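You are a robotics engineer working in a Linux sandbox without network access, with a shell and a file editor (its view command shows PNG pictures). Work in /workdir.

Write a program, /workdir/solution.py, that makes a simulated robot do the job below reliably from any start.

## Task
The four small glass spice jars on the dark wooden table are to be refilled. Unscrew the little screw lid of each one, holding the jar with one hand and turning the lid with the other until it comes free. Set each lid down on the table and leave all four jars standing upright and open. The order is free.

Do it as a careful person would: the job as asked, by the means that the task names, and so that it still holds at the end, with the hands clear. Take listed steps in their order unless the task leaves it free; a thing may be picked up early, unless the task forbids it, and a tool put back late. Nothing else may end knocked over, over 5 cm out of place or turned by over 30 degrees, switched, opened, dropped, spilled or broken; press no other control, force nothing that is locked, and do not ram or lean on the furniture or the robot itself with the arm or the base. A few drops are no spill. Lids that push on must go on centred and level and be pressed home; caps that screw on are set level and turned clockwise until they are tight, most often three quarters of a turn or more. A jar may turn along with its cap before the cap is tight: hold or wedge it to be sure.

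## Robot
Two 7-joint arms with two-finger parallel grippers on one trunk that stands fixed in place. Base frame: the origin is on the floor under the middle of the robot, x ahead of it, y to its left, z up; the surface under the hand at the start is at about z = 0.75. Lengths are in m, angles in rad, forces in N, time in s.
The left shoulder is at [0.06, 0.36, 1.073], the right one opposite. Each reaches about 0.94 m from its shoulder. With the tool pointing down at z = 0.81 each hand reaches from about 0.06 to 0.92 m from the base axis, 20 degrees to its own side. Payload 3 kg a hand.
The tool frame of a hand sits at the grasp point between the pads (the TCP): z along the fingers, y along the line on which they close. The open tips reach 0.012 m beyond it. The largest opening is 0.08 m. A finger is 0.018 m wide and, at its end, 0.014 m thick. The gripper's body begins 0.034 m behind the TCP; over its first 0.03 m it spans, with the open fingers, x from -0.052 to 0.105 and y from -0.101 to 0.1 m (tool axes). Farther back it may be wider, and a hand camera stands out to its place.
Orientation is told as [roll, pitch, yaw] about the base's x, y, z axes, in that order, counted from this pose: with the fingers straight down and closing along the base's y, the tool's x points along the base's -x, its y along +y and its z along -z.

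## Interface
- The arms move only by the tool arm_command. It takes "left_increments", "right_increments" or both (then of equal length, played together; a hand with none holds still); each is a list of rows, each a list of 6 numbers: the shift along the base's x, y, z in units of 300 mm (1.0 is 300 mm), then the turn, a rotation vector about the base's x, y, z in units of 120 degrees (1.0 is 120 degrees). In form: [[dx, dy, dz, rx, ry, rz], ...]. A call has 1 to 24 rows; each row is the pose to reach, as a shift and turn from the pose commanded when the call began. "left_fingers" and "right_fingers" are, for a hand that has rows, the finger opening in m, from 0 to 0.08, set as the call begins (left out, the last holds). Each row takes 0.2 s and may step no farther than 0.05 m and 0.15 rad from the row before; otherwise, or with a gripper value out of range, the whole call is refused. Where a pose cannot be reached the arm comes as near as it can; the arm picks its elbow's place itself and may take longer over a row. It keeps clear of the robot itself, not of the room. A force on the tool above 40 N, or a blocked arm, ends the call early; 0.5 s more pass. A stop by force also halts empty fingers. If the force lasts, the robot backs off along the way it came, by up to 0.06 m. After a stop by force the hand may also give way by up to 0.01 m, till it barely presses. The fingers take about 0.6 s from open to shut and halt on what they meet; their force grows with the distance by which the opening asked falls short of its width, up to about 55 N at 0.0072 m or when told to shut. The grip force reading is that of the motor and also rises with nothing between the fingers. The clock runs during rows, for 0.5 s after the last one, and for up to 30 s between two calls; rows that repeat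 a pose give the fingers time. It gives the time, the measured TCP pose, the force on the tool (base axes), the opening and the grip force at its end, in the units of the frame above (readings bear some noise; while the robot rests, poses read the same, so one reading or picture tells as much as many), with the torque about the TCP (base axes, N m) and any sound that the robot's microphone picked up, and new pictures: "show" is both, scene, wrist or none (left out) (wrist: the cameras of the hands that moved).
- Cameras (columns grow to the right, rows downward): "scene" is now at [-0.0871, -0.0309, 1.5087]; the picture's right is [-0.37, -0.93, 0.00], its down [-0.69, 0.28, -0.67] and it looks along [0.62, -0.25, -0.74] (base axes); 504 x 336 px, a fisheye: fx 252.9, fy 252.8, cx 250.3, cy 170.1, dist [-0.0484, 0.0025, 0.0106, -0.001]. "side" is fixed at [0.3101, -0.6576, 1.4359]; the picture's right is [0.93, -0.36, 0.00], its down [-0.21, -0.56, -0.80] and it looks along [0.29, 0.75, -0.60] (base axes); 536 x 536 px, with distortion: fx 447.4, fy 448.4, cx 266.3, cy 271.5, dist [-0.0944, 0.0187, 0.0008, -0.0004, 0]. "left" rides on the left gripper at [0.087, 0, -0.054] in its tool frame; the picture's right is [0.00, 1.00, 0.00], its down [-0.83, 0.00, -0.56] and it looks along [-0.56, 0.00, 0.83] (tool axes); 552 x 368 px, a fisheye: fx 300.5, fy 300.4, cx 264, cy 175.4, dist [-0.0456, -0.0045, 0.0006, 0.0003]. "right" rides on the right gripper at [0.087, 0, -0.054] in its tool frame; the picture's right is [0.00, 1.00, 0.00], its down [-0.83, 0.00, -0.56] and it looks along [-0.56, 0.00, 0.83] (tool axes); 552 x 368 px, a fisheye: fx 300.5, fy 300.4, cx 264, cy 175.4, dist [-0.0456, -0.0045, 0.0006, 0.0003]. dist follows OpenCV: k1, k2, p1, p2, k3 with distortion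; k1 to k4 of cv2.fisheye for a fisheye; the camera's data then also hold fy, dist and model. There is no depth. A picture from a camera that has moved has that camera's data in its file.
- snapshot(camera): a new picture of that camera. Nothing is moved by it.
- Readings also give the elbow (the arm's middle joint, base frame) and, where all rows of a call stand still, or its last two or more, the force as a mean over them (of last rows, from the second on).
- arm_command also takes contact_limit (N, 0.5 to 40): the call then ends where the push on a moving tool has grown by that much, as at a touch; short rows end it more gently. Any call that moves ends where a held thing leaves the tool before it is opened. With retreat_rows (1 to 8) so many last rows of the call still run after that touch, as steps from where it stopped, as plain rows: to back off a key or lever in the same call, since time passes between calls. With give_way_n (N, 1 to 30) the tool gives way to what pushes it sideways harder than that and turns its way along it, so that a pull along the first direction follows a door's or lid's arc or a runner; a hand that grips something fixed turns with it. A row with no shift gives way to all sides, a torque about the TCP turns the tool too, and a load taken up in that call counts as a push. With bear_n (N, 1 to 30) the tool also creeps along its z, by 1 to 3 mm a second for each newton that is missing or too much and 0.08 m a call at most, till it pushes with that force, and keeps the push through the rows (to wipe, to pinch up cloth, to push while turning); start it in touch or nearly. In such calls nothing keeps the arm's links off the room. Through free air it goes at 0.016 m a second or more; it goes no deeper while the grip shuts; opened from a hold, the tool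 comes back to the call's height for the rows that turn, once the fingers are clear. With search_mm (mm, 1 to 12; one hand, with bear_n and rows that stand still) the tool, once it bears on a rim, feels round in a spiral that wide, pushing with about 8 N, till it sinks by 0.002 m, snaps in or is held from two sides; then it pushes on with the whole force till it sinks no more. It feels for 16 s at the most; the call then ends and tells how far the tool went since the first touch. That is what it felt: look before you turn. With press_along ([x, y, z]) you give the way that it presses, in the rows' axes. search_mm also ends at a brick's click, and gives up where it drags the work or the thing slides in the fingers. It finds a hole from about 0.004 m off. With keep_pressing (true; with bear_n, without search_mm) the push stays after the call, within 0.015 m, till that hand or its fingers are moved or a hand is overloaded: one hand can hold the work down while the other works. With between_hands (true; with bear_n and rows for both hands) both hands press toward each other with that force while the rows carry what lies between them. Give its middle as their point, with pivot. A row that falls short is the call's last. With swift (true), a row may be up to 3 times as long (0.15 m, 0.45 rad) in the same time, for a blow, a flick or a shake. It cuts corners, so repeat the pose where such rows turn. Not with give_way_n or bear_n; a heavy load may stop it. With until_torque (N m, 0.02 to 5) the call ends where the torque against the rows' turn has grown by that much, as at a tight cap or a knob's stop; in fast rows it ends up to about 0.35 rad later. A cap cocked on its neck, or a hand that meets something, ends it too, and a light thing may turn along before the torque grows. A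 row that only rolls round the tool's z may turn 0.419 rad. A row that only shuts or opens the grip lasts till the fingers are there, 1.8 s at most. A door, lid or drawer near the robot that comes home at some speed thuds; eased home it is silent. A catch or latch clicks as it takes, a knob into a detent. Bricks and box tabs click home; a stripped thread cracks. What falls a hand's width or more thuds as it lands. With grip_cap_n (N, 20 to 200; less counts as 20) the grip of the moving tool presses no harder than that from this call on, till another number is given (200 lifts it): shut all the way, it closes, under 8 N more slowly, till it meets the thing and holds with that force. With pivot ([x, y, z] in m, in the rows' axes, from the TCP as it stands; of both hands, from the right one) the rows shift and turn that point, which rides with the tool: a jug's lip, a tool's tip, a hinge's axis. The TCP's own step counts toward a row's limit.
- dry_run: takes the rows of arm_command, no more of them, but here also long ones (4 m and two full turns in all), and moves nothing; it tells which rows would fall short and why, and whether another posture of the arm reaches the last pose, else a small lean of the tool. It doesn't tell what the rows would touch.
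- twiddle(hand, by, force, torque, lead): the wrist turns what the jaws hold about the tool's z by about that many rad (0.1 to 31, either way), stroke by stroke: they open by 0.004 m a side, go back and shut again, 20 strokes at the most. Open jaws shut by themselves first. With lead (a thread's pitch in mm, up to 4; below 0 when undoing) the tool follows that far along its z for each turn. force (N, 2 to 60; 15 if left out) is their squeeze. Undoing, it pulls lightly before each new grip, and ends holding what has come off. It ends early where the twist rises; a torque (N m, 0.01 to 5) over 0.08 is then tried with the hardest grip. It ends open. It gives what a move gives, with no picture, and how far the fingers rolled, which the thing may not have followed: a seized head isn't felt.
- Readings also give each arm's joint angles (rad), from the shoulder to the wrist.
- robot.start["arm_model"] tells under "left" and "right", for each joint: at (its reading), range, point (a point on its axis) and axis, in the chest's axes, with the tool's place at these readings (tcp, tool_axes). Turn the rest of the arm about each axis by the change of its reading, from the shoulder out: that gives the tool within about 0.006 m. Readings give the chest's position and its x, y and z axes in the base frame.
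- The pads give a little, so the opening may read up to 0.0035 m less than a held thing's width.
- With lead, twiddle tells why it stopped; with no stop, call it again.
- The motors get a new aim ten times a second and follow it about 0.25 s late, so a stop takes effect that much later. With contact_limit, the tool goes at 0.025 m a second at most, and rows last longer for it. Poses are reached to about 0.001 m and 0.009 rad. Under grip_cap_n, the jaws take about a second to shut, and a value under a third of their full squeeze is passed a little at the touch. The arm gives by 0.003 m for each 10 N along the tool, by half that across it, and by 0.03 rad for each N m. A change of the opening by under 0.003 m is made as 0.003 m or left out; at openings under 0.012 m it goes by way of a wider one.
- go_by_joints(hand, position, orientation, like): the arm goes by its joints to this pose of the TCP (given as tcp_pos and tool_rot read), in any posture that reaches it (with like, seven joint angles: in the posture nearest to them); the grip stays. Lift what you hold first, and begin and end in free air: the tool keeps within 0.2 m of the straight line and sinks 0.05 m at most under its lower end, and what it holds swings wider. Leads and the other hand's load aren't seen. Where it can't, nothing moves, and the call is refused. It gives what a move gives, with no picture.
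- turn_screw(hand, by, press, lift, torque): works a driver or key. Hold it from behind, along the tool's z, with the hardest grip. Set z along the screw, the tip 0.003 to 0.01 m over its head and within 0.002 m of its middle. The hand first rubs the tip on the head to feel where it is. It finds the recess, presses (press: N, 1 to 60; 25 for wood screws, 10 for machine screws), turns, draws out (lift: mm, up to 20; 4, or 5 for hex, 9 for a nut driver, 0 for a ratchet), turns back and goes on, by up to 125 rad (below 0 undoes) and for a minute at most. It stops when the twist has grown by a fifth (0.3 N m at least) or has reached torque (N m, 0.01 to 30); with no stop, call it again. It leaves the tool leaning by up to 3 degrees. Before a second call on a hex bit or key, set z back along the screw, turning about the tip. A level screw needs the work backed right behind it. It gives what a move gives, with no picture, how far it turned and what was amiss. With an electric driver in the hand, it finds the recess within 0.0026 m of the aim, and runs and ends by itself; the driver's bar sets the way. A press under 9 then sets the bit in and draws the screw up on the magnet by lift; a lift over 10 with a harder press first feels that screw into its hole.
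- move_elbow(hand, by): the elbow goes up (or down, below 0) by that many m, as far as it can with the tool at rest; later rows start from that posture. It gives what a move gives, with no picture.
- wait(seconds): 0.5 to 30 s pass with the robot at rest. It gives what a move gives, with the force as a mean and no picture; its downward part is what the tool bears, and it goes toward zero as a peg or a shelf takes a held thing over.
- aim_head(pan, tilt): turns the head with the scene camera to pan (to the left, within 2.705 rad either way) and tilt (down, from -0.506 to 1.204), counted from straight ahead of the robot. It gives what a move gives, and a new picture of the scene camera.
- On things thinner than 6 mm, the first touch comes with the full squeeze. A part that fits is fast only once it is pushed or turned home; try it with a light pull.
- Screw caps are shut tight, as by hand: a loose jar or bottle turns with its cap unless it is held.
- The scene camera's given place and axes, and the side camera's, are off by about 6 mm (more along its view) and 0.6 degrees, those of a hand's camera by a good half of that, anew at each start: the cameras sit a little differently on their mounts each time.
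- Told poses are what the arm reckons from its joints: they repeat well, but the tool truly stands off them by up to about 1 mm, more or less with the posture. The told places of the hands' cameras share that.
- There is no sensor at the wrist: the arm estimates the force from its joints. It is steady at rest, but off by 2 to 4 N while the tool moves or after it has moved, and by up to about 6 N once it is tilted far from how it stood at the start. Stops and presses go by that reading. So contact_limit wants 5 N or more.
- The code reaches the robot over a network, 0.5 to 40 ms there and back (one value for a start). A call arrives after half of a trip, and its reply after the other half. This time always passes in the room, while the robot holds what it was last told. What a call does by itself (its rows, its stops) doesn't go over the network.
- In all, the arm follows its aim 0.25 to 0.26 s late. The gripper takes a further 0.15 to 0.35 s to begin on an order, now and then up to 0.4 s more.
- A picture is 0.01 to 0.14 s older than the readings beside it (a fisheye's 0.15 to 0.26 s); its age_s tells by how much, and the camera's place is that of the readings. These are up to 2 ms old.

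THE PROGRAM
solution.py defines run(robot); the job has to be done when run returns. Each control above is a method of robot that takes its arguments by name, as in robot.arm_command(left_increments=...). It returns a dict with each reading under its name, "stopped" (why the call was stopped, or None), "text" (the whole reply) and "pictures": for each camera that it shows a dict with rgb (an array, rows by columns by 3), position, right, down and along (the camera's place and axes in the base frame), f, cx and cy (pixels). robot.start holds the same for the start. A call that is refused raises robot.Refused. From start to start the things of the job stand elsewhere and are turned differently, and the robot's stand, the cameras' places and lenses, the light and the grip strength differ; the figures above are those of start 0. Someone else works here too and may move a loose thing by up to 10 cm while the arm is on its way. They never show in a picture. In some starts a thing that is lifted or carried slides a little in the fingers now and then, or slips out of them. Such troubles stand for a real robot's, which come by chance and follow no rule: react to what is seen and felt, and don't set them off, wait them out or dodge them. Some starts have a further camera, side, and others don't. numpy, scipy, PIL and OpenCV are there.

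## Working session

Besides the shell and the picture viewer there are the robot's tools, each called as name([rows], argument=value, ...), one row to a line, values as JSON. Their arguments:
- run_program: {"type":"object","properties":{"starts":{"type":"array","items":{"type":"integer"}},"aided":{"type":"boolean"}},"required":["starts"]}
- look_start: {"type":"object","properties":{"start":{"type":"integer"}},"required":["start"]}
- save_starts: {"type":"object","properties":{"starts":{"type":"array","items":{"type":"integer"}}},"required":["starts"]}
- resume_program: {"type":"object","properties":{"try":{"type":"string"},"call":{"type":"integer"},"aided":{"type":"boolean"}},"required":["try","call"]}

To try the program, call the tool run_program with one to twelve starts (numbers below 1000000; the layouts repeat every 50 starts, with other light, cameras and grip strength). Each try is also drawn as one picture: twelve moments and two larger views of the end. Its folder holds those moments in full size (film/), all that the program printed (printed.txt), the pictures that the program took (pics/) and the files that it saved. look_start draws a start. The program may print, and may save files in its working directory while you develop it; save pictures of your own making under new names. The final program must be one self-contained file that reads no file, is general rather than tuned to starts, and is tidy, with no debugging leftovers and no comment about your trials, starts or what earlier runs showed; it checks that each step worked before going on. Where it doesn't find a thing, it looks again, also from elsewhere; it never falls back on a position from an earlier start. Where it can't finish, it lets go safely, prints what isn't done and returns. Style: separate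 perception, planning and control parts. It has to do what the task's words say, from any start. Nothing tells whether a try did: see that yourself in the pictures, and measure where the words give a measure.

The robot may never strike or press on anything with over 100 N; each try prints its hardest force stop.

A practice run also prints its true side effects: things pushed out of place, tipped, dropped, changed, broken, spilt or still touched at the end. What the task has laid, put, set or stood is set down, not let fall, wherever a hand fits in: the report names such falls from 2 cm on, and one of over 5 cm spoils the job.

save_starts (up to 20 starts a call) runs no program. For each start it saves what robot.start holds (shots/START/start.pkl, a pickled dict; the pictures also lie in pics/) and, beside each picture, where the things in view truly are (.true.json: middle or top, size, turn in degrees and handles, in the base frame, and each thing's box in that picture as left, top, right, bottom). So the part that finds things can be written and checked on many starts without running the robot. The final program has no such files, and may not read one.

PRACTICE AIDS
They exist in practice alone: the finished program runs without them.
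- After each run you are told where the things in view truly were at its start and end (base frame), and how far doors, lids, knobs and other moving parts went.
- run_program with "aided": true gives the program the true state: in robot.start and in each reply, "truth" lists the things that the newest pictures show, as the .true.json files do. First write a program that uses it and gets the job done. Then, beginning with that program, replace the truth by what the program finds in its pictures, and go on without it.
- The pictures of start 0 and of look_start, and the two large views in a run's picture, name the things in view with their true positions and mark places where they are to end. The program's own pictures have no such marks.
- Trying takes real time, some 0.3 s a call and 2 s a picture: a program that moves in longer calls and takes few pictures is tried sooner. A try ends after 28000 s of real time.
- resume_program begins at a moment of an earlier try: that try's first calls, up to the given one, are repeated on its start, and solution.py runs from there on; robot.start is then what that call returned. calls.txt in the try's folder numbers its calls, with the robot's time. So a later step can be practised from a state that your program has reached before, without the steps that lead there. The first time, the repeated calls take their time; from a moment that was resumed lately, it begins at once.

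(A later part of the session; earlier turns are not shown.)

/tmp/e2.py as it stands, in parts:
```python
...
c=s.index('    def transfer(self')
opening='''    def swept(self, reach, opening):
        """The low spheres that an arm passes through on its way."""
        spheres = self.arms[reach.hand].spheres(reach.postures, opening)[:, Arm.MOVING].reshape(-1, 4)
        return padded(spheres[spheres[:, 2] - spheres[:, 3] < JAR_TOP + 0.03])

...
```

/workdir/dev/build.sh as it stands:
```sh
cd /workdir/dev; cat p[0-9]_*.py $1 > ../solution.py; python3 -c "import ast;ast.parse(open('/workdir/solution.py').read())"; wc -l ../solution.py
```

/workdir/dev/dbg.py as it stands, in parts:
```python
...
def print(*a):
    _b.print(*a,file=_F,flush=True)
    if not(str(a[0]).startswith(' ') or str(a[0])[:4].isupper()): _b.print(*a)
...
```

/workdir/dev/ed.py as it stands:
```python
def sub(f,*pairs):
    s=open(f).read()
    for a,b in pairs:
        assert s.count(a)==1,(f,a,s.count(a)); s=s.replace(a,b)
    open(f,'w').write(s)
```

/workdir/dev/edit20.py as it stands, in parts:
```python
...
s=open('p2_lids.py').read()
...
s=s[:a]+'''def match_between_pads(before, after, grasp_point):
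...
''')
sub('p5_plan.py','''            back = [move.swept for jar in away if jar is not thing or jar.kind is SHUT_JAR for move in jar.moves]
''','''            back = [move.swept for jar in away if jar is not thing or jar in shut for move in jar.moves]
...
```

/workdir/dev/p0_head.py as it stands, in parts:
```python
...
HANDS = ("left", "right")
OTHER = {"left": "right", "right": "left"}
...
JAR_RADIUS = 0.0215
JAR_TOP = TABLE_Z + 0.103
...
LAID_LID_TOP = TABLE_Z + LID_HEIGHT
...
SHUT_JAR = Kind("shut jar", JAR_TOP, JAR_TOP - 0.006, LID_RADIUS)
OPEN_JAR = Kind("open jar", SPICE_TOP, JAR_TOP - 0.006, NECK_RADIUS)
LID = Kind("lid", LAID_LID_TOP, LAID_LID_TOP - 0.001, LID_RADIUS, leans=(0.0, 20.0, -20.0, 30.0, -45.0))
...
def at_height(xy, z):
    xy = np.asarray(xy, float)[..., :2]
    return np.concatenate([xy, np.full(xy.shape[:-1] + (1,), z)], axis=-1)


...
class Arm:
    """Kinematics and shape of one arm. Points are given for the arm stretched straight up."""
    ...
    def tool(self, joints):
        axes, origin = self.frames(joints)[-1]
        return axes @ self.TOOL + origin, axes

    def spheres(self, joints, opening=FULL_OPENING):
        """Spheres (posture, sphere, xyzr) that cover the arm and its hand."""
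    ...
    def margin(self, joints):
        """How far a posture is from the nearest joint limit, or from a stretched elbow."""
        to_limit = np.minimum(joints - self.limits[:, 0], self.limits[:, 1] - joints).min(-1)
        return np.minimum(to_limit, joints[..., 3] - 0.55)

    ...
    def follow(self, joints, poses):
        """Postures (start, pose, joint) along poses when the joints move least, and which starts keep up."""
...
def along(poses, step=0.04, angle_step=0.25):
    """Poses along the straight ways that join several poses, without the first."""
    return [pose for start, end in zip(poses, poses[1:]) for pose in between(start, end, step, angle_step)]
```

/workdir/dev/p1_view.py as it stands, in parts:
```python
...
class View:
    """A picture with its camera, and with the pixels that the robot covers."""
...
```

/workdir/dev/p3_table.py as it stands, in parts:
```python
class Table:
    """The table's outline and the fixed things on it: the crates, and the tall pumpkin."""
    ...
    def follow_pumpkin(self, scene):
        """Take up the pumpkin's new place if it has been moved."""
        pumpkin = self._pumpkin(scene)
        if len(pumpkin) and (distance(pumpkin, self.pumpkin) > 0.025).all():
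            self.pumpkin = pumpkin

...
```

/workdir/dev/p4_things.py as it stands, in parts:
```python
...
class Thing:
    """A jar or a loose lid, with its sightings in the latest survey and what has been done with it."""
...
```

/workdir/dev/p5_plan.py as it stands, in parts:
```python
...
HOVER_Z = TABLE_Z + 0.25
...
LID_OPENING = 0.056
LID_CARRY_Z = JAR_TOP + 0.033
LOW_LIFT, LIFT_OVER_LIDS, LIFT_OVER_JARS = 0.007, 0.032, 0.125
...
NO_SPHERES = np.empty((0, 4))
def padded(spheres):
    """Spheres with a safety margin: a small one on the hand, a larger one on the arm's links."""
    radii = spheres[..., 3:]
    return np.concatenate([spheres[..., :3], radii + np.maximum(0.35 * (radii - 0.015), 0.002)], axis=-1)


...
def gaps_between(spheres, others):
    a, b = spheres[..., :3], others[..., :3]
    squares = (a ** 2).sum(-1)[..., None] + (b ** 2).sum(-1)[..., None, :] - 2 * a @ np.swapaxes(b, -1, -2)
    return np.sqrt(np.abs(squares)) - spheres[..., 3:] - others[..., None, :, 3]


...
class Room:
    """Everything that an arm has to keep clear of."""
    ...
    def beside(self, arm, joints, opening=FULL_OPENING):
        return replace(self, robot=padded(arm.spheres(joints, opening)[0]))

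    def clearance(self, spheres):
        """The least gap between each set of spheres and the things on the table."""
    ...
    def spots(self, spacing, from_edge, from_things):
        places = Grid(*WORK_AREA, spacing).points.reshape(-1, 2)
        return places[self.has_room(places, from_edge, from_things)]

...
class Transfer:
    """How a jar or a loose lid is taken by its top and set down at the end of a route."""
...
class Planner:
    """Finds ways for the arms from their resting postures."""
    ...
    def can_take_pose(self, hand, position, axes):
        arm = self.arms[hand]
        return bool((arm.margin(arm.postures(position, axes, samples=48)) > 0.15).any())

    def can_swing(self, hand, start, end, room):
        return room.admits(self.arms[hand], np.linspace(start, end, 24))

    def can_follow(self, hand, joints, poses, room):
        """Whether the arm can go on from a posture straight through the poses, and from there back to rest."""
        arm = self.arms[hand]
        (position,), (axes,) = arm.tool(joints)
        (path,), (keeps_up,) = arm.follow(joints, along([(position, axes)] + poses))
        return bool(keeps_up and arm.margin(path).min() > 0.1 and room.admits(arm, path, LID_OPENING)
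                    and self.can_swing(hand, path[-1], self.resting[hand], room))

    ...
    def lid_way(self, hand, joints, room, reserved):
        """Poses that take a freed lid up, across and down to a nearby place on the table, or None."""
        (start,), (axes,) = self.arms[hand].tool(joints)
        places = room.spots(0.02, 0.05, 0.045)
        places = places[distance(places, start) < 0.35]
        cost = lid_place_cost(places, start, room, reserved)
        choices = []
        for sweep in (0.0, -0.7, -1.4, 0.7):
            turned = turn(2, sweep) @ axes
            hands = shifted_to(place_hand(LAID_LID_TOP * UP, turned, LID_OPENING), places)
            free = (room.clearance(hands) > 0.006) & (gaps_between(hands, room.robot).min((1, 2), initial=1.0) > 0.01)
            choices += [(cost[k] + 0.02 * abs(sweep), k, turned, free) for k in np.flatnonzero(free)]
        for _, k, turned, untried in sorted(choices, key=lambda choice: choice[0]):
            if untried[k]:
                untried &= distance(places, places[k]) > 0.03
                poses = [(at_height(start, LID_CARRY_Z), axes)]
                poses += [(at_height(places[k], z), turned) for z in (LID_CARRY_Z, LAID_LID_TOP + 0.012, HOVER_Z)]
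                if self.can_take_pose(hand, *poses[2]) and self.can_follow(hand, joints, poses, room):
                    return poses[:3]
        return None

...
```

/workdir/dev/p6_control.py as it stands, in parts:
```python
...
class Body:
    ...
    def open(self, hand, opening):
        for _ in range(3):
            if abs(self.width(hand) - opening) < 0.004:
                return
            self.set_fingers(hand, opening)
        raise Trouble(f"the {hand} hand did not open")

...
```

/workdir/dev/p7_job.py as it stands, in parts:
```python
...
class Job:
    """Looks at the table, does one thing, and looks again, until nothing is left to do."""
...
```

```bash
cd /workdir; grep -n -B24 "no place" runs/071_start722/trace.txt | cut -c1-230; grep -n "OPEN_JAR\|TRANSFER\|Looking\|SURVEY" runs/071_start722/trace.txt | cut -c1-250
```

```text
719-    t=747.6 hold_jar arm r p=[0.4465, -0.1244, 0.9279] F=[-0.9, -2.0, 0.7] Tz=0.28 w=0.0695 oF=[-0.1, -0.3, -0.2] ow=0.0556  
720-    t=753.8 hold_jar arm r p=[0.4464, -0.1252, 0.8128] F=[-1.6, -0.1, 0.2] Tz=0.13 w=0.0695 oF=[-0.3, 0.2, 0.9] ow=0.0556  
721-    t=756.7 hold_jar arm r p=[0.4796, -0.1196, 0.8128] F=[-2.4, -0.2, -1.3] Tz=0.11 w=0.0695 oF=[-0.2, 0.3, 1.0] ow=0.0556  
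722-    t=758.3 hold_jar arm r p=[0.4793, -0.1193, 0.8128] F=[-2.7, -0.2, -1.2] Tz=0.08 w=0.0417 oF=[-0.2, 0.2, 1.0] ow=0.0556  
723-    t=762.3 open_jar go_ l p=[0.5202, -0.1124, 0.9996] F=[0.4, -0.2, 0.3] Tz=-0.04 w=0.0556 oF=[-1.7, -0.5, -1.6] ow=0.0417  
724-    t=764.0 unscrew arm l p=[0.4955, -0.1155, 0.9001] F=[-0.5, -0.5, 0.1] Tz=-0.14 w=0.0556 oF=[-1.5, -1.4, -1.6] ow=0.0417  
725-    t=766.6 unscrew arm l p=[0.4813, -0.1183, 0.8501] F=[0.1, -1.3, 1.2] Tz=-0.03 w=0.0556 oF=[-1.7, -1.2, -1.8] ow=0.0417  
726-    t=768.5 unscrew arm l p=[0.4813, -0.1184, 0.8503] F=[-0.2, -1.7, 1.1] Tz=-0.03 w=0.0388 oF=[-1.6, -0.6, -2.0] ow=0.0417  
727-    t=769.6 lid_lifts arm l p=[0.4811, -0.1191, 0.8551] F=[0.4, -0.9, 0.2] Tz=-0.04 w=0.0388 oF=[-1.7, 0.2, -0.8] ow=0.0417  
728-    t=770.5 lid_lifts arm l p=[0.4812, -0.1192, 0.8579] F=[0.3, -1.7, -0.2] Tz=-0.13 w=0.0388 oF=[-1.6, 0.1, -0.8] ow=0.0417  
729-LID_LIFTS True
730-    t=773.2 lay_lid_down arm l p=[0.481, -0.1189, 0.8504] F=[-0.3, 0.1, 1.1] Tz=-0.02 w=0.0388 oF=[-0.8, -0.7, -1.2] ow=0.0415 stopped in row 7 (left hand): the force on the tool changed by as much as was asked; the commanded 
731-    t=774.6 open_jar arm l p=[0.481, -0.1189, 0.8503] F=[-0.3, -0.5, 0.9] Tz=-0.03 w=0.0449 oF=[-0.7, -0.3, -1.4] ow=0.0415  
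732-    t=775.6 open_jar arm l p=[0.4808, -0.1192, 0.8502] F=[-0.5, -0.2, 0.6] Tz=-0.2 w=0.0508 oF=[-1.0, -0.2, -1.2] ow=0.0415  
733-MATCH open_jar [0, -1] 0.991
734-    t=776.7 open_jar arm l p=[0.4808, -0.1192, 0.8502] F=[-0.5, -0.3, 0.6] Tz=-0.2 w=0.0558 oF=[-0.7, -0.5, -1.1] ow=0.0415  
735-    t=778.9 open_jar arm l p=[0.4816, -0.1181, 1.0005] F=[-0.4, -1.3, -0.5] Tz=-0.11 w=0.0558 oF=[-0.4, 0.2, -1.2] ow=0.0415  
736-    t=782.8 rest go_ l p=[0.4, 0.3303, 1.2302] F=[-0.3, -0.4, 0.4] Tz=-0.1 w=0.0558 oF=[-3.2, -0.5, 1.0] ow=0.0415  
737-    t=783.7 open_jar arm r p=[0.4789, -0.1195, 0.8129] F=[-2.0, -0.2, -0.2] Tz=0.12 w=0.0474 oF=[0.0, -0.7, 0.5] ow=0.0558  
738-    t=784.6 open_jar arm r p=[0.4789, -0.1195, 0.8129] F=[-2.3, -0.3, -0.1] Tz=0.13 w=0.0536 oF=[0.1, -0.6, 0.5] ow=0.0558  
739-MATCH open_jar [0, 0] 0.998
740-    t=785.6 open_jar arm r p=[0.4789, -0.1195, 0.8129] F=[-2.3, -0.2, 0.0] Tz=0.12 w=0.0695 oF=[-0.2, -0.7, 0.7] ow=0.0558  
741-    t=788.1 open_jar arm r p=[0.4785, -0.1195, 1.0005] F=[-1.7, -0.6, -2.7] Tz=-0.09 w=0.0695 oF=[1.2, -0.3, 0.5] ow=0.0558  
742-    t=792.2 rest go_ r p=[0.3997, -0.3302, 1.2301] F=[0.7, 0.6, 0.7] Tz=-0.08 w=0.0695 oF=[0.4, -0.1, 0.5] ow=0.0558  
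743:Looking again, because there is no place for the lid.
5:SURVEY t=6 P[[0.49, 0.42, 0.11]] S[0.512, 0.004]3:1.34 S[0.433, 0.051]3:1.31 S[0.673, 0.341]3:1.11 S[0.748, 0.028]2:0.57
17:SURVEY t=34 P[[0.49, 0.42, 0.11]] S[0.509, 0.005]5:1.43 S[0.43, 0.051]5:1.47 S[0.672, 0.343]4:1.17 S[0.748, 0.028]4:1.06
29:SURVEY t=63 P[[0.49, 0.42, 0.11]] S[0.508, 0.004]5:1.46 S[0.429, 0.051]5:1.49 S[0.668, 0.338]4:1.21 S[0.743, 0.027]4:1.05
30:TRANSFER left shut jar lift 0.007 [0.668, 0.338] -> [0.64, 0.0] z-axis [-0.32, -0.12, -0.94]
65:SURVEY t=106 P[[0.49, 0.42, 0.11]] S[0.508, 0.005]5:1.49 S[0.429, 0.051]5:1.52 S[0.667, 0.312]5:1.25 S[0.743, 0.028]3:1.03
66:TRANSFER left shut jar lift 0.007 [0.667, 0.312] -> [0.64, 0.0] z-axis [-0.34, 0.0, -0.94]
187:SURVEY t=177 P[[0.49, 0.42, 0.11]] S[0.508, 0.005]5:1.53 S[0.429, 0.051]5:1.53 S[0.641, -0.0]5:1.73 S[0.744, 0.027]3:1.09
188:TRANSFER left shut jar lift 0.007 [0.744, 0.027] -> [0.6, -0.12] z-axis [0.0, 0.0, -1.0]
270:SURVEY t=227 P[[0.49, 0.42, 0.11]] S[0.508, 0.004]3:1.40 S[0.429, 0.051]3:1.31 S[0.641, -0.0]3:1.65 S[0.601, -0.12]3:1.40
271:TRANSFER right shut jar lift 0.007 [0.641, -0.0] -> [0.6, 0.0] z-axis [0.0, 0.0, -1.0]
306:SURVEY t=260 P[[0.49, 0.42, 0.11]] S[0.508, 0.004]3:1.40 S[0.429, 0.051]3:1.31 S[0.601, 0.0]3:1.57 S[0.602, -0.12]3:1.35
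307:TRANSFER right shut jar lift 0.007 [0.601, 0.0] -> [0.48, -0.12] z-axis [0.0, 0.0, -1.0]
455:SURVEY t=332 P[[0.49, 0.42, 0.11]] S[0.508, 0.004]3:1.41 S[0.429, 0.051]3:1.30 S[0.481, -0.12]3:1.51 S[0.601, -0.12]3:1.39
456:OPEN_JAR [0.429, 0.051] holder right 10.0
516:SURVEY t=433 P[[0.49, 0.42, 0.11]] S[0.508, 0.004]3:1.39 O[0.429, 0.049]3:0.92 S[0.482, -0.12]3:1.47 S[0.602, -0.12]3:1.34 L[0.479, 0.123]3:0.66
517:OPEN_JAR [0.602, -0.12] holder right 90.0
576:SURVEY t=530 P[[0.49, 0.42, 0.11]] S[0.508, 0.004]3:1.40 O[0.429, 0.048]3:0.99 S[0.481, -0.12]3:1.51 O[0.601, -0.12]3:0.74 L[0.479, 0.122]3:0.63 L[0.701, 0.079]3:1.46
577:OPEN_JAR [0.508, 0.004] holder left -120.0
635:Looking again, because the lid slid out of the right hand.
637:SURVEY t=625 P[[0.49, 0.42, 0.11]] O[0.51, 0.003]3:1.14 O[0.43, 0.05]3:0.88 S[0.482, -0.12]3:1.25 O[0.601, -0.121]3:0.81 L[0.478, 0.123]3:0.65 L[0.701, 0.079]3:1.42 L[0.501, -0.263]3:1.18
638:TRANSFER right lid lift 0.007 [0.501, -0.263] -> [0.5, -0.26] z-axis [0.0, 0.0, -1.0]
657:SURVEY t=653 P[[0.49, 0.42, 0.11]] O[0.507, 0.002]3:1.16 O[0.429, 0.049]3:0.86 S[0.481, -0.12]3:1.20 O[0.601, -0.121]3:0.79 L[0.479, 0.123]3:0.65 L[0.701, 0.079]3:1.41 L[0.502, -0.261]3:1.07
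658:OPEN_JAR [0.481, -0.12] holder right 60.0
714:Looking again, because the lid slid out of the left hand.
716:SURVEY t=740 P[[0.49, 0.42, 0.11]] O[0.51, 0.002]3:1.10 O[0.43, 0.049]3:0.86 S[0.481, -0.119]3:1.19 O[0.601, -0.122]3:0.77 L[0.479, 0.122]3:0.59 L[0.701, 0.078]3:1.41 L[0.503, -0.261]3:1.04
717:OPEN_JAR [0.481, -0.119] holder right 10.0
743:Looking again, because there is no place for the lid.
745:SURVEY t=793 P[[0.49, 0.42, 0.11]] O[0.51, 0.003]3:1.11 O[0.429, 0.049]3:0.89 S[0.481, -0.119]3:1.26 O[0.601, -0.12]3:0.81 L[0.479, 0.123]2:0.48 L[0.701, 0.079]3:1.46 L[0.503, -0.261]3:1.08
746:TRANSFER right shut jar lift 0.007 [0.481, -0.119] -> [0.4, -0.12] z-axis [0.0, 0.0, -1.0]
793:SURVEY t=828 P[[0.49, 0.42, 0.11]] O[0.509, 0.003]3:1.12 O[0.43, 0.049]3:0.91 S[0.4, -0.12]3:1.42 O[0.601, -0.121]3:0.79 L[0.479, 0.122]3:0.61 L[0.701, 0.079]3:1.46 L[0.503, -0.261]3:1.26
794:OPEN_JAR [0.4, -0.12] holder right 90.0
826:SURVEY t=887 P[[0.49, 0.42, 0.11]] O[0.507, 0.002]3:1.14 O[0.43, 0.05]3:0.89 O[0.401, -0.122]3:1.04 O[0.601, -0.121]3:0.80 L[0.478, 0.123]3:0.60 L[0.701, 0.078]3:1.49 L[0.503, -0.261]3:1.35 L[0.557, 0.06]3:0.93
827:TRANSFER left open jar lift 0.007 [0.401, -0.122] -> [0.668, 0.338] z-axis [0.0, 0.0, -1.0]
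1020:SURVEY t=974 P[[0.49, 0.42, 0.11]] O[0.507, 0.002]3:1.11 O[0.429, 0.049]3:0.88 O[0.666, 0.34]3:1.19 O[0.601, -0.121]3:0.83 L[0.479, 0.122]3:0.64 L[0.701, 0.078]3:1.49 L[0.502, -0.261]3:1.30 L[0.557, 0.06]3:0.95
1021:TRANSFER right open jar lift 0.007 [0.601, -0.121] -> [0.744, 0.02] z-axis [0.0, 0.0, -1.0]
1065:SURVEY t=1007 P[[0.49, 0.42, 0.11]] O[0.507, 0.002]3:1.16 O[0.429, 0.049]3:0.99 O[0.666, 0.339]3:1.20 O[0.664, -0.072]3:0.79 L[0.479, 0.122]3:0.65 L[0.701, 0.079]3:1.46 L[0.503, -0.261]3:1.26 L[0.557, 0.06]3:0.93
1066:TRANSFER right open jar lift 0.007 [0.664, -0.072] -> [0.744, 0.027] z-axis [0.0, 0.0, -1.0]
1139:SURVEY t=1062 P[[0.49, 0.42, 0.11]] O[0.507, 0.002]3:1.20 O[0.43, 0.049]3:0.92 O[0.666, 0.339]3:1.21 O[0.746, 0.028]3:0.82 L[0.479, 0.122]3:0.71 L[0.701, 0.078]3:1.51 L[0.503, -0.261]3:1.34 L[0.557, 0.06]3:0.96
```

```bash
cd /workdir; cat dev/p[0-9]_*.py > dev/cur.py; cat > dev/t_noplace.py <<'EOF'
import pickle,sys,numpy as np,glob
sys.path.insert(0,'/workdir/dev')
from cur import *
start=pickle.load(open(glob.glob('/workdir/shots/*/start.pkl')[0],'rb'))
def load(run,t,hand):
    L=pickle.load(open(f'/workdir/runs/{run}/log.pkl','rb'))
    st=L[0]['state']; arms={h:Arm(st,h) for h in HANDS}
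    def view(e):
        (c,p),=list(e['pictures'].items())[:1]; s=e['state']
        sp=np.vstack([arms[h].spheres(np.array(s[h+'_joint angles']),s[h+'_gripper_width'])[0] for h in HANDS])
        return View(c,p,sp[sp[:,2]+sp[:,3]>JAR_TOP])
    table=Table([view(e) for e in L[:3]]); table.follow_pumpkin(view(L[2]))
    pl=Planner(arms,{h:np.array(st[h+'_joint angles']) for h in HANDS})
    e=[e for e in L if e['state']['time']>t][0]; s=e['state']
    import re
    line=[l for l in open(f'/workdir/runs/{run}/trace.txt') if l.startswith('SURVEY') and float(l.split()[1][2:])<t][-1]
    T=[(k,np.array(eval(v))) for k,v in re.findall(r' ([SOL])(\[.*?\])',line)]
    room=Room(table,[p for k,p in T if k!='L'],[p for k,p in T if k=='L'],NO_SPHERES)
    o=OTHER[hand]; room=room.beside(arms[o],np.array(s[o+'_joint angles']),2*JAR_RADIUS)
    q=np.array(s[hand+'_joint angles']); arm=arms[hand]
    print(run,'q',q,'margin',arm.margin(q),'holder q',s[o+'_joint angles'])
    sp=arm.spheres(q,LID_OPENING); mv=padded(sp[:,Arm.MOVING])
    g=gaps_between(mv,room.robot)[0]; print('robot gap',g.min(),np.unravel_index(g.argmin(),g.shape),'clear',room.clearance(sp[:,Arm.MOVING]),'self',gaps_between(sp[:, Arm.WRIST_AND_HAND], sp[:, Arm.UPPER_ARM]).min(),'y',(np.abs(mv[...,1])+mv[...,3]).max())
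    def cf(hand,joints,poses,room):
        (position,),(axes,)=arm.tool(joints)
        (path,),(ku,)=arm.follow(joints,along([(position,axes)]+poses))
        sp=arm.spheres(path,LID_OPENING); mv=padded(sp[:,Arm.MOVING]); g=gaps_between(mv,room.robot).min((1,2)); c=room.clearance(sp[:,Arm.MOVING])
        r=Planner.can_follow(pl,hand,joints,poses,room)
        print(np.round(poses[2][0][:2],2),'ku',ku,'m %.2f'%arm.margin(path).min(),'rob %.3f@%d'%(g.min(),g.argmin()),'clr %.3f@%d'%(c.min(),c.argmin()),'self %.3f'%gaps_between(sp[:, Arm.WRIST_AND_HAND], sp[:, Arm.UPPER_ARM]).min(),'swing',pl.can_swing(hand,path[-1],pl.resting[hand],room),r)
        return r
    pl.can_follow=cf
    print(pl.lid_way(hand,q,room,NO_SPHERES) is not None)
load('071_start717',277,'left'); load('071_start722',772,'left')
EOF
python3 dev/t_noplace.py > /tmp/o.txt; grep -n "^071" /tmp/o.txt | cut -c1-20; awk 'NR<=14' /tmp/o.txt; grep -A14 "^071_start722" /tmp/o.txt; wc -l /tmp/o.txt; grep "^True\|^False" /tmp/o.txt
```

```text
1:071_start717 q [-0
43:071_start722 q [ 
071_start717 q [-0.356 -0.124  1.047  2.887  1.496  0.208 -1.805] margin 0.14986999999999995 holder q [0.777, 0.716, 0.162, 2.182, 2.627, 1.262, 0.035]
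robot gap 0.008714636147511008 (np.int64(65), np.int64(74)) clear [-0.00757668] self 0.0912913573095839 y 0.435101457193966
[0.44 0.24] ku True m 0.10 rob 0.019@0 clr 0.013@1 self 0.077 swing True False
[0.44 0.26] ku True m 0.10 rob 0.019@0 clr 0.013@1 self 0.077 swing True False
[0.48 0.22] ku True m 0.10 rob 0.019@0 clr 0.011@7 self 0.077 swing True False
[0.4  0.28] ku False m 0.10 rob 0.012@6 clr -0.001@12 self 0.077 swing False False
[0.48 0.26] ku True m 0.10 rob 0.019@0 clr 0.013@1 self 0.077 swing True False
[0.48 0.22] ku True m 0.10 rob 0.019@0 clr 0.006@9 self 0.077 swing True False
[0.5  0.26] ku True m 0.10 rob 0.014@7 clr 0.013@1 self 0.077 swing True False
[0.48 0.28] ku False m 0.10 rob 0.010@2 clr 0.010@5 self 0.077 swing True False
[0.4  0.26] ku True m 0.10 rob 0.019@0 clr 0.006@9 self 0.077 swing True False
[0.52 0.22] ku False m 0.10 rob 0.004@2 clr 0.013@1 self 0.077 swing True False
[0.48 0.26] ku True m 0.10 rob 0.019@0 clr 0.013@1 self 0.077 swing True False
[0.52 0.2 ] ku True m 0.10 rob 0.017@1 clr 0.008@8 self 0.077 swing True False
071_start722 q [ 0.293  0.85   0.679  1.546 -0.417  1.232 -2.594] margin 0.8778800000000001 holder q [0.559, 0.569, 0.162, 2.639, -2.618, 1.632, -0.047]
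robot gap 0.003374309206630205 (np.int64(17), np.int64(19)) clear [-0.00658174] self 0.3197257536576297 y 0.42089087495253197
[0.58 0.02] ku True m 0.77 rob -0.001@0 clr 0.012@8 self 0.318 swing True False
[ 0.64 -0.06] ku True m 0.47 rob -0.001@0 clr 0.012@8 self 0.320 swing True False
[0.62 0.  ] ku True m 0.75 rob -0.001@0 clr 0.011@8 self 0.320 swing True False
[0.58 0.04] ku True m 0.89 rob -0.001@0 clr 0.013@1 self 0.316 swing True False
[0.64 0.  ] ku True m 0.14 rob -0.001@0 clr 0.013@1 self 0.320 swing True False
[0.6  0.06] ku True m 0.70 rob -0.001@0 clr 0.013@9 self 0.317 swing True False
[0.54 0.08] ku True m 0.93 rob -0.001@0 clr 0.007@9 self 0.308 swing True False
[0.62 0.04] ku True m 0.81 rob -0.001@0 clr 0.013@1 self 0.320 swing True False
[ 0.66 -0.02] ku True m 0.50 rob -0.001@0 clr 0.008@8 self 0.320 swing True False
[0.58 0.08] ku True m 0.93 rob -0.001@0 clr 0.013@1 self 0.313 swing True False
[0.6 0.1] ku True m 0.64 rob -0.001@0 clr 0.010@10 self 0.314 swing True False
[0.6  0.08] ku True m -0.46 rob -0.001@0 clr 0.008@10 self 0.300 swing True False
[0.56 0.12] ku True m 0.06 rob -0.001@0 clr 0.008@10 self 0.300 swing True False
92 /tmp/o.txt
False
False
```

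```bash
cd /workdir/dev; python3 - <<'EOF'
from ed import sub
sub('p5_plan.py',('''        (start,), (axes,) = self.arms[hand].tool(joints)
        places = room.spots(0.02, 0.05, 0.045)
''','''        (start,), (axes,) = self.arms[hand].tool(joints)
        lifted = at_height(start, LID_CARRY_Z), axes
        ((lifted_joints,),), _ = self.arms[hand].follow(joints, [lifted])
        places = room.spots(0.02, 0.05, 0.045)
'''),('''                poses = [(at_height(start, LID_CARRY_Z), axes)]
                poses += [(at_height(places[k], z), turned) for z in (LID_CARRY_Z, LAID_LID_TOP + 0.012, HOVER_Z)]
                if self.can_take_pose(hand, *poses[2]) and self.can_follow(hand, joints, poses, room):
                    return poses[:3]
''','''                poses = [(at_height(places[k], z), turned) for z in (LID_CARRY_Z, LAID_LID_TOP + 0.012, HOVER_Z)]
                if self.can_take_pose(hand, *poses[1]) and self.can_follow(hand, lifted_joints, poses, room):
                    return [lifted] + poses[:2]
'''))
EOF
cd ..; cat dev/p[0-9]_*.py > dev/cur.py; sed -i 's/poses\[2\]\[0\]/poses[1][0]/' dev/t_noplace.py; python3 dev/t_noplace.py | head -40
```

```text
071_start717 q [-0.356 -0.124  1.047  2.887  1.496  0.208 -1.805] margin 0.14986999999999995 holder q [0.777, 0.716, 0.162, 2.182, 2.627, 1.262, 0.035]
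robot gap 0.008714636147511008 (np.int64(65), np.int64(74)) clear [-0.00757668] self 0.0912913573095839 y 0.435101457193966
[0.44 0.24] ku True m 0.16 rob 0.026@4 clr 0.013@0 self 0.101 swing True True
True
071_start722 q [ 0.293  0.85   0.679  1.546 -0.417  1.232 -2.594] margin 0.8778800000000001 holder q [0.559, 0.569, 0.162, 2.639, -2.618, 1.632, -0.047]
robot gap 0.003374309206630205 (np.int64(17), np.int64(19)) clear [-0.00658174] self 0.3197257536576297 y 0.42089087495253197
[0.58 0.02] ku True m 0.77 rob 0.025@0 clr 0.012@7 self 0.318 swing True True
True
```

```bash
cd /workdir; grep -n "SURVEY t=40\|^TRANSFER" runs/065_start745/trace.txt | head -5 | cut -c1-250; awk '$2>386 && $2<392' runs/065_start745/calls.txt; cd dev; cat dbg.py > e15.py; cat >> e15.py <<'EOF'

_init=Job.__init__
def _i(self,robot):
    _init(self,robot)
    A=np.array
    def mv(home,to): return [Transfer([A(home),A(to)],LOW_LIFT,None,NO_SPHERES)]
    self.inventory.things=[Thing(OPEN_JAR,A([0.672,-0.194])),Thing(OPEN_JAR,A([0.41,0.161])),
        Thing(SHUT_JAR,A([0.6,-0.1217]),moves=mv([0.691,-0.121],[0.6,-0.12]),moved_at=2,lid_in_doubt=True,lid_was_free=True,failures=1),
        Thing(SHUT_JAR,A([0.6,0.0]),moves=mv([0.8,0.016],[0.6,0]),moved_at=1),
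        Thing(LID,A([0.538,-0.08]),set_down=True),Thing(LID,A([0.62,0.181]),set_down=True)]
Job.__init__=_i
EOF
sh build.sh e15.py
```

```text
21:TRANSFER left shut jar lift 0.007 [0.801, 0.015] -> [0.6, 0.0] z-axis [0.34, 0.0, -0.94]
42:TRANSFER right shut jar lift 0.007 [0.69, -0.122] -> [0.6, -0.12] z-axis [0.0, 0.0, -1.0]
235:SURVEY t=400 P[[0.53, 0.45, 0.11]] O[0.672, -0.194]5:1.21 S[0.599, -0.122]5:1.79 O[0.411, 0.159]5:1.01 S[0.6, 0.001]5:1.68 L[0.538, -0.079]5:1.77 L[0.62, 0.18]3:0.86
332:TRANSFER right shut jar lift 0.007 [0.582, -0.135] -> [0.48, -0.16] z-axis [0.0, 0.0, -1.0]
520:TRANSFER right open jar lift 0.007 [0.599, 0.0] -> [0.794, 0.015] z-axis [0.34, 0.0, -0.94]
260 387.5 s go_by_joints
261 388.5 s wait
262 388.5 s snapshot
263 388.6 s snapshot
264 388.6 s snapshot
265 391.8 s arm_command
1741 ../solution.py
```

resume_program(try="065_start745", call=260)

```text
start 745: the program ran to its end; ended at 676 s after 250 calls; force stops 0; side effects: none; picture: runs/072_start745/film.png
truly, at the start (base frame, m): spice jar middle [0.41, 0.162, 0.8], turned -117.0 degrees; spice jar middle [0.672, -0.194, 0.8], turned 68.0 degrees; spice jar middle [0.691, -0.121, 0.8], turned 84.0 degrees; spice jar middle [0.8, 0.016, 0.8], turned -130.0 degrees; lid middle [0.672, -0.194, 0.844], turned 68.0 degrees; lid middle [0.691, -0.121, 0.844], turned 84.0 degrees; lid middle [0.41, 0.162, 0.844], turned -117.0 degrees; pumpkin middle [0.54, 0.445, 0.837], turned -89.0 degrees; lid middle [0.8, 0.016, 0.844], turned -130.0 degrees; walnut middle [0.896, -0.133, 0.771], turned -179.0 degrees; quince middle [0.888, 0.207, 0.795], turned -172.0 degrees; walnut middle [0.952, -0.148, 0.771], turned -170.0 degrees; walnut middle [0.932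, -0.103, 0.771], turned 29.0 degrees; quince middle [0.885, 0.303, 0.797], turned -156.0 degrees
truly, at the end (base frame, m): spice jar middle [0.41, 0.161, 0.8], turned -118.0 degrees; spice jar middle [0.671, -0.194, 0.8], turned 68.0 degrees; spice jar middle [0.691, -0.12, 0.8], turned 86.0 degrees; spice jar middle [0.794, 0.016, 0.8], turned -127.0 degrees
Looking again, because the lid fell back and is wedged on the neck.
Not done: the shut jar at x = 0.69, y = -0.12 has not been opened.
```

```bash
cd /workdir; for d in runs/0*_start*; do n=$(grep -c "lid slid" $d/printed.txt 2>/dev/null); [ "$n" -gt 0 ] 2>/dev/null && echo "$d $n $(tail -1 $d/printed.txt | cut -c1-90)"; done; echo; cat runs/0[2-7]*/printed.txt | grep "^Looking" | sed 's/[0-9.-]\+//g' | cut -c1-130 | sort | uniq -c | sort -rn; grep -n "passed its limit" runs/*/trace.txt | cut -c1-200
```

```text
runs/014_start118 1 All four jars stand open, and their lids lie on the table.
runs/016_start118 1 All four jars stand open, and their lids lie on the table.
runs/018_start43 1 All four jars stand open, and their lids lie on the table.
runs/018_start45 1 Not done: the lid at x = 0.71, y = -0.08 lies where it fell.
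runs/024_start330 1 Not done: the lid at x = 0.74, y = -0.16 lies where it fell.
runs/025_start338 1 Not done: the lid at x = 0.64, y = -0.04 lies where it fell.
runs/026_start511 1 All four jars stand open, and their lids lie on the table.
runs/040_start539 2 All four jars stand open, and their lids lie on the table.
runs/054_start725 1 All four jars stand open, and their lids lie on the table.
runs/065_start330 1 All four jars stand open, and their lids lie on the table.
runs/065_start745 1 Not done: the shut jar at x = 0.46, y = -0.17 is no longer seen.
runs/071_start722 2 All four jars stand open, and their lids lie on the table.

      6 Looking again, because the lid slid out of the left hand
      4 Looking again, because the lid slid out of the right hand
      3 Looking again, because there is no place for the lid
      3 Looking again, because the left hand did not arrive: it fell short
      3 Looking again, because the left camera does not show the open jar at x = , y = 
      2 Looking again, because the right hand did not arrive: stopped in row  (right hand): the held thing left the tool; the commanded po
      1 Looking again, because the right hand did not arrive: stopped in row  (right hand): the force on the tool changed by as much as wa
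      1 Looking again, because the lid fell back and is wedged on the neck
      1 Looking again, because the left hand did not arrive: stopped in row  (left hand): the held thing left the tool; the commanded pose
      1 Looking again, because the left hand did not arrive: stopped in row  (left hand): the force on the tool passed its limit at  N (th
      1 Looking again, because go_by_joints was refused: it found no way there; nothing moved
runs/013_start120/trace.txt:127:    t=205.4 lid_lifts arm l p=[0.4016, 0.1801, 0.8512] F=[0.7, 1.2, 1.0] Tz=0.12 w=0.0383 oF=[0.7, 0.0, 0.4] ow=0.0413 stopped in row 1 (left hand): the force on the to
runs/013_start120/trace.txt:136:Looking again, because the left hand did not arrive: stopped in row 1 (left hand): the force on the tool passed its limit at 40 N (the readings are from after the stop)
runs/016_start226/trace.txt:100:    t=199.7 unscrew arm r p=[0.4386, -0.3605, 0.8504] F=[-0.5, -1.4, -1.4] Tz=-0.12 w=0.0483 oF=[7.3, 3.1, -3.3] ow=0.0421 stopped in row 1 (right hand): the force on t
runs/019_start42/trace.txt:159:    t=271.9 lay_lid_down arm l p=[0.6401, 0.2203, 0.7645] F=[1.9, 0.6, 1.8] Tz=0.01 w=0.0391 oF=[3.6, -1.6, 0.0] ow=0.0414 stopped in row 10 (left hand): the force on th
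runs/020_start310/trace.txt:192:    t=344.4 lay_lid_down arm l p=[0.4404, 0.1808, 0.7649] F=[-0.2, 0.7, 0.5] Tz=0.17 w=0.0387 oF=[-0.6, -0.2, -2.1] ow=0.0423 stopped in row 10 (left hand): the force o
runs/020_start313/trace.txt:242:    t=435.1 lay_lid_down arm l p=[0.4594, 0.06, 0.7643] F=[-0.2, 0.1, 1.6] Tz=0.03 w=0.0389 oF=[-1.1, -0.1, -1.7] ow=0.0423 stopped in row 10 (left hand): the force on 
runs/024_start335/trace.txt:110:    t=194.8 lid_lifts arm l p=[0.4906, 0.2299, 0.8516] F=[-1.0, 1.5, 0.0] Tz=0.05 w=0.0384 oF=[0.5, 0.3, 0.6] ow=0.0423 stopped in row 1 (left hand): the force on the t
runs/024_start335/trace.txt:119:Looking again, because the left hand did not arrive: stopped in row 1 (left hand): the force on the tool passed its limit at 40 N (the readings are from after the stop)
runs/024_start337/trace.txt:140:    t=246.8 lay_lid_down arm l p=[0.4399, 0.0601, 0.7645] F=[0.0, 0.1, 0.3] Tz=-0.07 w=0.0386 oF=[-1.3, -1.0, 2.6] ow=0.0421 stopped in row 10 (left hand): the force on
runs/065_start717/trace.txt:116:    t=207.1 lay_lid_down arm l p=[0.4396, 0.2403, 0.7643] F=[1.3, 1.1, 1.1] Tz=0.17 w=0.0387 oF=[3.7, 0.6, -0.4] ow=0.0413 stopped in row 10 (left hand): the force on t
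```

```bash
cd /workdir; grep -h "DOWN lay_lid_down" runs/071_*/trace.txt | awk '{print $4}' | sort -n | uniq -c; grep -h "lay_lid_down arm.*p=\[.*0\.76[0-9]*\]" runs/071_*/trace.txt | grep -o "in row [0-9]*" | sort | uniq -c; grep -h "truth" runs/071_start748/trace.txt | tail -1; sed -n '/OPEN_JAR/,/SURVEY/p' runs/071_start748/trace.txt | head -62 | cut -c1-140
```

```text
      1 -3.5
      2 -3.4
      1 -3.3
      3 -3.2
      1 -3.0
      4 -2.8
      6 -2.7
      9 -2.6
      5 -2.5
      8 -2.4
      2 -2.3
      1 -2.2
      1 -2.0
      1 -1.8
      1 -1.5
      1 8.5
     12 in row 10
     32 in row 11
      2 in row 12
    truth [('s', [0.466, -0.013, 0.8], 0), ('s', [0.412, -0.199, 0.8], 0), ('s', [0.643, -0.189, 0.8], 0), ('s', [0.662, 0.112, 0.8], 0)]
OPEN_JAR [0.66, 0.115] holder right 70.0
    t=41.3 open_jar arm r p=[0.4, -0.3305, 1.2298] F=[0.3, 0.0, -1.5] Tz=0.01 w=0.07 oF=[-0.1, -0.3, -0.8] ow=0.08  
    t=45.0 open_jar go_ r p=[0.6477, 0.0821, 0.9994] F=[-1.9, -2.1, -3.7] Tz=0.05 w=0.07 oF=[-0.7, 0.4, 1.2] ow=0.08  
    t=46.1 hold_jar arm r p=[0.6479, 0.0814, 0.9279] F=[-1.8, -1.4, -1.6] Tz=0.06 w=0.07 oF=[0.0, 0.9, 0.1] ow=0.08  
SIGHT right shut jar [0.6599, 0.1156] d=[0.1, 0.6] q=0.80
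    t=52.3 hold_jar arm r p=[0.6483, 0.0827, 0.8124] F=[-2.1, -2.6, -1.4] Tz=0.0 w=0.07 oF=[0.1, 0.9, 0.0] ow=0.08  
SIGHT right shut jar [0.6604, 0.116] d=[0.4, 0.4] q=0.90
    t=55.2 hold_jar arm r p=[0.6596, 0.1142, 0.8124] F=[-1.7, -3.4, -2.5] Tz=0.07 w=0.07 oF=[0.0, 0.9, 0.0] ow=0.08  
    t=56.8 hold_jar arm r p=[0.6598, 0.1143, 0.8127] F=[-2.0, -3.6, -2.3] Tz=0.06 w=0.0422 oF=[0.0, 0.9, 0.0] ow=0.08  
SIGHT right shut jar [0.6609, 0.1151] d=[0.5, -0.9] q=0.85
    t=58.9 open_jar arm l p=[0.4001, 0.3301, 1.2301] F=[0.1, 0.8, 0.0] Tz=-0.01 w=0.056 oF=[-1.9, -3.4, -2.4] ow=0.0422  
    t=62.5 open_jar go_ l p=[0.6735, 0.1528, 0.9996] F=[0.2, -1.1, 0.1] Tz=-0.09 w=0.056 oF=[-2.6, -1.2, -2.8] ow=0.0422  
    t=64.2 unscrew arm l p=[0.6656, 0.1288, 0.8996] F=[-0.8, 0.6, 1.3] Tz=0.06 w=0.056 oF=[-2.8, -1.6, -2.8] ow=0.0422  
    t=66.8 unscrew arm l p=[0.661, 0.1152, 0.8496] F=[-0.4, 1.0, 0.9] Tz=0.09 w=0.056 oF=[-2.8, -1.8, -2.5] ow=0.0422  
    t=68.5 unscrew arm l p=[0.6609, 0.1152, 0.8497] F=[-0.2, 1.1, 1.0] Tz=0.08 w=0.0378 oF=[-2.6, -1.7, -2.8] ow=0.0422  
    t=69.6 lid_lifts arm l p=[0.6606, 0.1155, 0.8523] F=[2.4, 0.9, -7.1] Tz=-0.12 w=0.0378 oF=[-4.8, -3.9, 3.3] ow=0.0422  
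    t=70.3 lid_lifts arm l p=[0.6608, 0.1153, 0.85] F=[0.1, -1.0, -1.5] Tz=-0.09 w=0.0378 oF=[-1.5, -2.5, -3.0] ow=0.0422  
LID_LIFTS False
    t=73.0 unscrew arm l p=[0.66, 0.1156, 0.8509] F=[-2.5, 2.1, -0.6] Tz=-0.19 w=0.0378 oF=[-0.1, -3.0, -1.2] ow=0.0422  
    t=74.1 lid_lifts arm l p=[0.6603, 0.1156, 0.853] F=[-1.8, 2.7, -5.9] Tz=-0.16 w=0.0378 oF=[-1.2, -3.6, 2.5] ow=0.0422  
    t=74.8 lid_lifts arm l p=[0.6605, 0.1155, 0.8509] F=[-4.5, 1.1, 0.0] Tz=-0.16 w=0.0378 oF=[2.6, -3.9, -0.8] ow=0.0422  
LID_LIFTS False
    t=76.8 unscrew arm l p=[0.6601, 0.1159, 0.8509] F=[-0.6, 1.5, 0.2] Tz=-0.16 w=0.056 oF=[-3.1, -2.9, -1.2] ow=0.0422  
    t=79.5 unscrew arm l p=[0.6611, 0.115, 0.8497] F=[-1.3, 0.1, 0.2] Tz=-0.1 w=0.056 oF=[-2.9, -1.5, -1.7] ow=0.0422  
    t=81.1 unscrew arm l p=[0.6609, 0.1151, 0.8499] F=[-0.9, 0.5, -0.2] Tz=-0.19 w=0.038 oF=[-3.1, -1.6, -1.1] ow=0.0422  
    t=83.8 unscrew arm l p=[0.6602, 0.1156, 0.8509] F=[-3.9, 0.7, -0.1] Tz=-0.2 w=0.038 oF=[3.0, -2.7, -2.3] ow=0.0422  
    t=84.9 lid_lifts arm l p=[0.6605, 0.1155, 0.8531] F=[-1.9, 1.6, -6.1] Tz=-0.15 w=0.038 oF=[0.2, -4.2, 1.0] ow=0.0422  
    t=85.6 lid_lifts arm l p=[0.6602, 0.1154, 0.8507] F=[-3.1, 0.1, 0.1] Tz=-0.06 w=0.038 oF=[2.8, -2.1, -2.8] ow=0.0422  
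LID_LIFTS False
    t=87.0 unscrew arm l p=[0.66, 0.1158, 0.8508] F=[1.5, -0.2, 1.8] Tz=-0.05 w=0.056 oF=[-1.4, -2.1, -3.0] ow=0.0422  
    t=89.7 unscrew arm l p=[0.6606, 0.1155, 0.85] F=[0.6, 0.2, -1.2] Tz=-0.18 w=0.056 oF=[-1.6, -2.1, -3.2] ow=0.0422  
    t=91.3 unscrew arm l p=[0.6609, 0.1155, 0.8503] F=[1.7, 1.2, -0.1] Tz=-0.1 w=0.0384 oF=[-2.3, -1.7, -2.6] ow=0.0422  
    t=94.0 unscrew arm l p=[0.6602, 0.1156, 0.8513] F=[-2.3, -0.4, 0.0] Tz=-0.27 w=0.0382 oF=[1.6, -2.8, -2.7] ow=0.0422  
    t=95.1 lid_lifts arm l p=[0.6603, 0.116, 0.8533] F=[-2.1, 1.4, -5.6] Tz=-0.17 w=0.0382 oF=[-0.9, -4.4, 3.1] ow=0.0422  
    t=95.8 lid_lifts arm l p=[0.6605, 0.1153, 0.8512] F=[0.0, 1.8, 0.5] Tz=0.02 w=0.0382 oF=[1.3, -2.9, -1.4] ow=0.0422  
LID_LIFTS False
    t=96.9 unscrew arm l p=[0.6609, 0.1152, 0.8514] F=[2.0, -1.0, 0.2] Tz=-0.02 w=0.0562 oF=[-0.6, -1.7, -1.1] ow=0.0422  
    t=99.7 unscrew arm l p=[0.6611, 0.1152, 0.8499] F=[-1.7, 0.1, -0.1] Tz=0.05 w=0.0562 oF=[-0.3, -2.3, -1.0] ow=0.0422  
    t=101.3 unscrew arm l p=[0.6609, 0.1153, 0.8499] F=[-2.4, 2.0, 0.0] Tz=0.07 w=0.0392 oF=[-0.3, -2.4, -0.7] ow=0.0422  
    t=104.0 unscrew arm l p=[0.6606, 0.1156, 0.8511] F=[-2.1, 0.3, 0.5] Tz=-0.09 w=0.0392 oF=[0.9, -2.5, -1.8] ow=0.0422  
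    t=105.1 lid_lifts arm l p=[0.6602, 0.1151, 0.8563] F=[-2.2, 1.0, 0.6] Tz=-0.22 w=0.0392 oF=[-0.2, -4.2, -0.1] ow=0.0422  
    t=106.0 lid_lifts arm l p=[0.6605, 0.1154, 0.8591] F=[-0.2, -1.3, -0.5] Tz=-0.18 w=0.0392 oF=[-0.1, -3.8, -0.7] ow=0.0422  
LID_LIFTS True
    t=107.4 lay_lid_down arm l p=[0.6614, 0.1153, 0.8856] F=[1.0, -1.4, 3.6] Tz=-0.18 w=0.0392 oF=[-0.5, -1.4, -1.3] ow=0.0422  
    t=108.9 lay_lid_down arm l p=[0.5796, 0.1601, 0.8859] F=[0.7, -1.2, 1.9] Tz=-0.15 w=0.0392 oF=[0.0, -1.7, -1.1] ow=0.0422  
    t=113.6 lay_lid_down arm l p=[0.5801, 0.1601, 0.7801] F=[1.2, 0.8, -0.5] Tz=0.06 w=0.0392 oF=[-0.4, -1.6, -0.7] ow=0.0422  
    t=116.3 lay_lid_down arm l p=[0.5798, 0.1601, 0.7645] F=[0.8, 0.2, 0.6] Tz=-0.08 w=0.0392 oF=[-0.3, -1.5, -0.7] ow=0.0422 stopped in row
DOWN lay_lid_down lid -2.5
    t=117.7 open_jar arm l p=[0.5798, 0.1601, 0.7645] F=[0.4, -0.3, 0.2] Tz=-0.08 w=0.0452 oF=[0.0, -1.4, -0.8] ow=0.0422  
    t=118.8 open_jar arm l p=[0.5798, 0.1601, 0.7645] F=[0.4, -0.4, 0.1] Tz=-0.07 w=0.051 oF=[0.0, -1.3, -0.8] ow=0.0422  
MATCH open_jar [0, 0] 0.988
    t=119.8 open_jar arm l p=[0.5798, 0.1601, 0.7645] F=[0.2, -0.2, 0.1] Tz=-0.09 w=0.056 oF=[0.0, -1.3, -0.8] ow=0.0422  
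    t=122.7 open_jar arm l p=[0.5795, 0.16, 0.9998] F=[1.2, 1.2, -1.0] Tz=-0.06 w=0.056 oF=[-0.3, -1.8, -0.8] ow=0.0422  
    t=124.7 rest go_ l p=[0.3998, 0.3305, 1.2303] F=[-1.4, 0.3, -0.1] Tz=0.08 w=0.056 oF=[0.4, -0.2, -3.7] ow=0.0422  
    t=126.2 open_jar arm r p=[0.6598, 0.1141, 0.8129] F=[0.1, -1.3, -1.4] Tz=0.09 w=0.0482 oF=[0.1, 0.4, 0.4] ow=0.056  
    t=127.3 open_jar arm r p=[0.6598, 0.1141, 0.8129] F=[-0.4, -1.1, -1.8] Tz=0.09 w=0.0542 oF=[0.1, 0.4, 0.5] ow=0.056  
MATCH open_jar [0, 1] 0.992
    t=128.2 open_jar arm r p=[0.6598, 0.1141, 0.813] F=[-0.4, -1.1, -1.8] Tz=0.08 w=0.0702 oF=[0.1, 0.4, 0.6] ow=0.056  
    t=130.7 open_jar arm r p=[0.659, 0.1139, 0.9995] F=[0.2, -0.5, -1.5] Tz=0.1 w=0.0702 oF=[-1.2, -0.4, 0.4] ow=0.056  
    t=134.4 rest go_ r p=[0.3996, -0.3303, 1.2304] F=[1.0, 0.0, 0.5] Tz=0.08 w=0.0702 oF=[1.1, 0.3, 0.3] ow=0.056  
    truth [('s', [0.466, -0.012, 0.8], 0), ('s', [0.414, -0.199, 0.8], 0), ('s', [0.643, -0.189, 0.8], 0), ('s', [0.662, 0.112, 0.8], 0), ('
SURVEY t=135 P[[0.49, 0.41, 0.11]] S[0.642, -0.189]3:1.46 S[0.466, -0.013]3:1.13 O[0.665, 0.112]3:0.81 S[0.413, -0.199]2:0.72 L[0.58, 0.16]3
```

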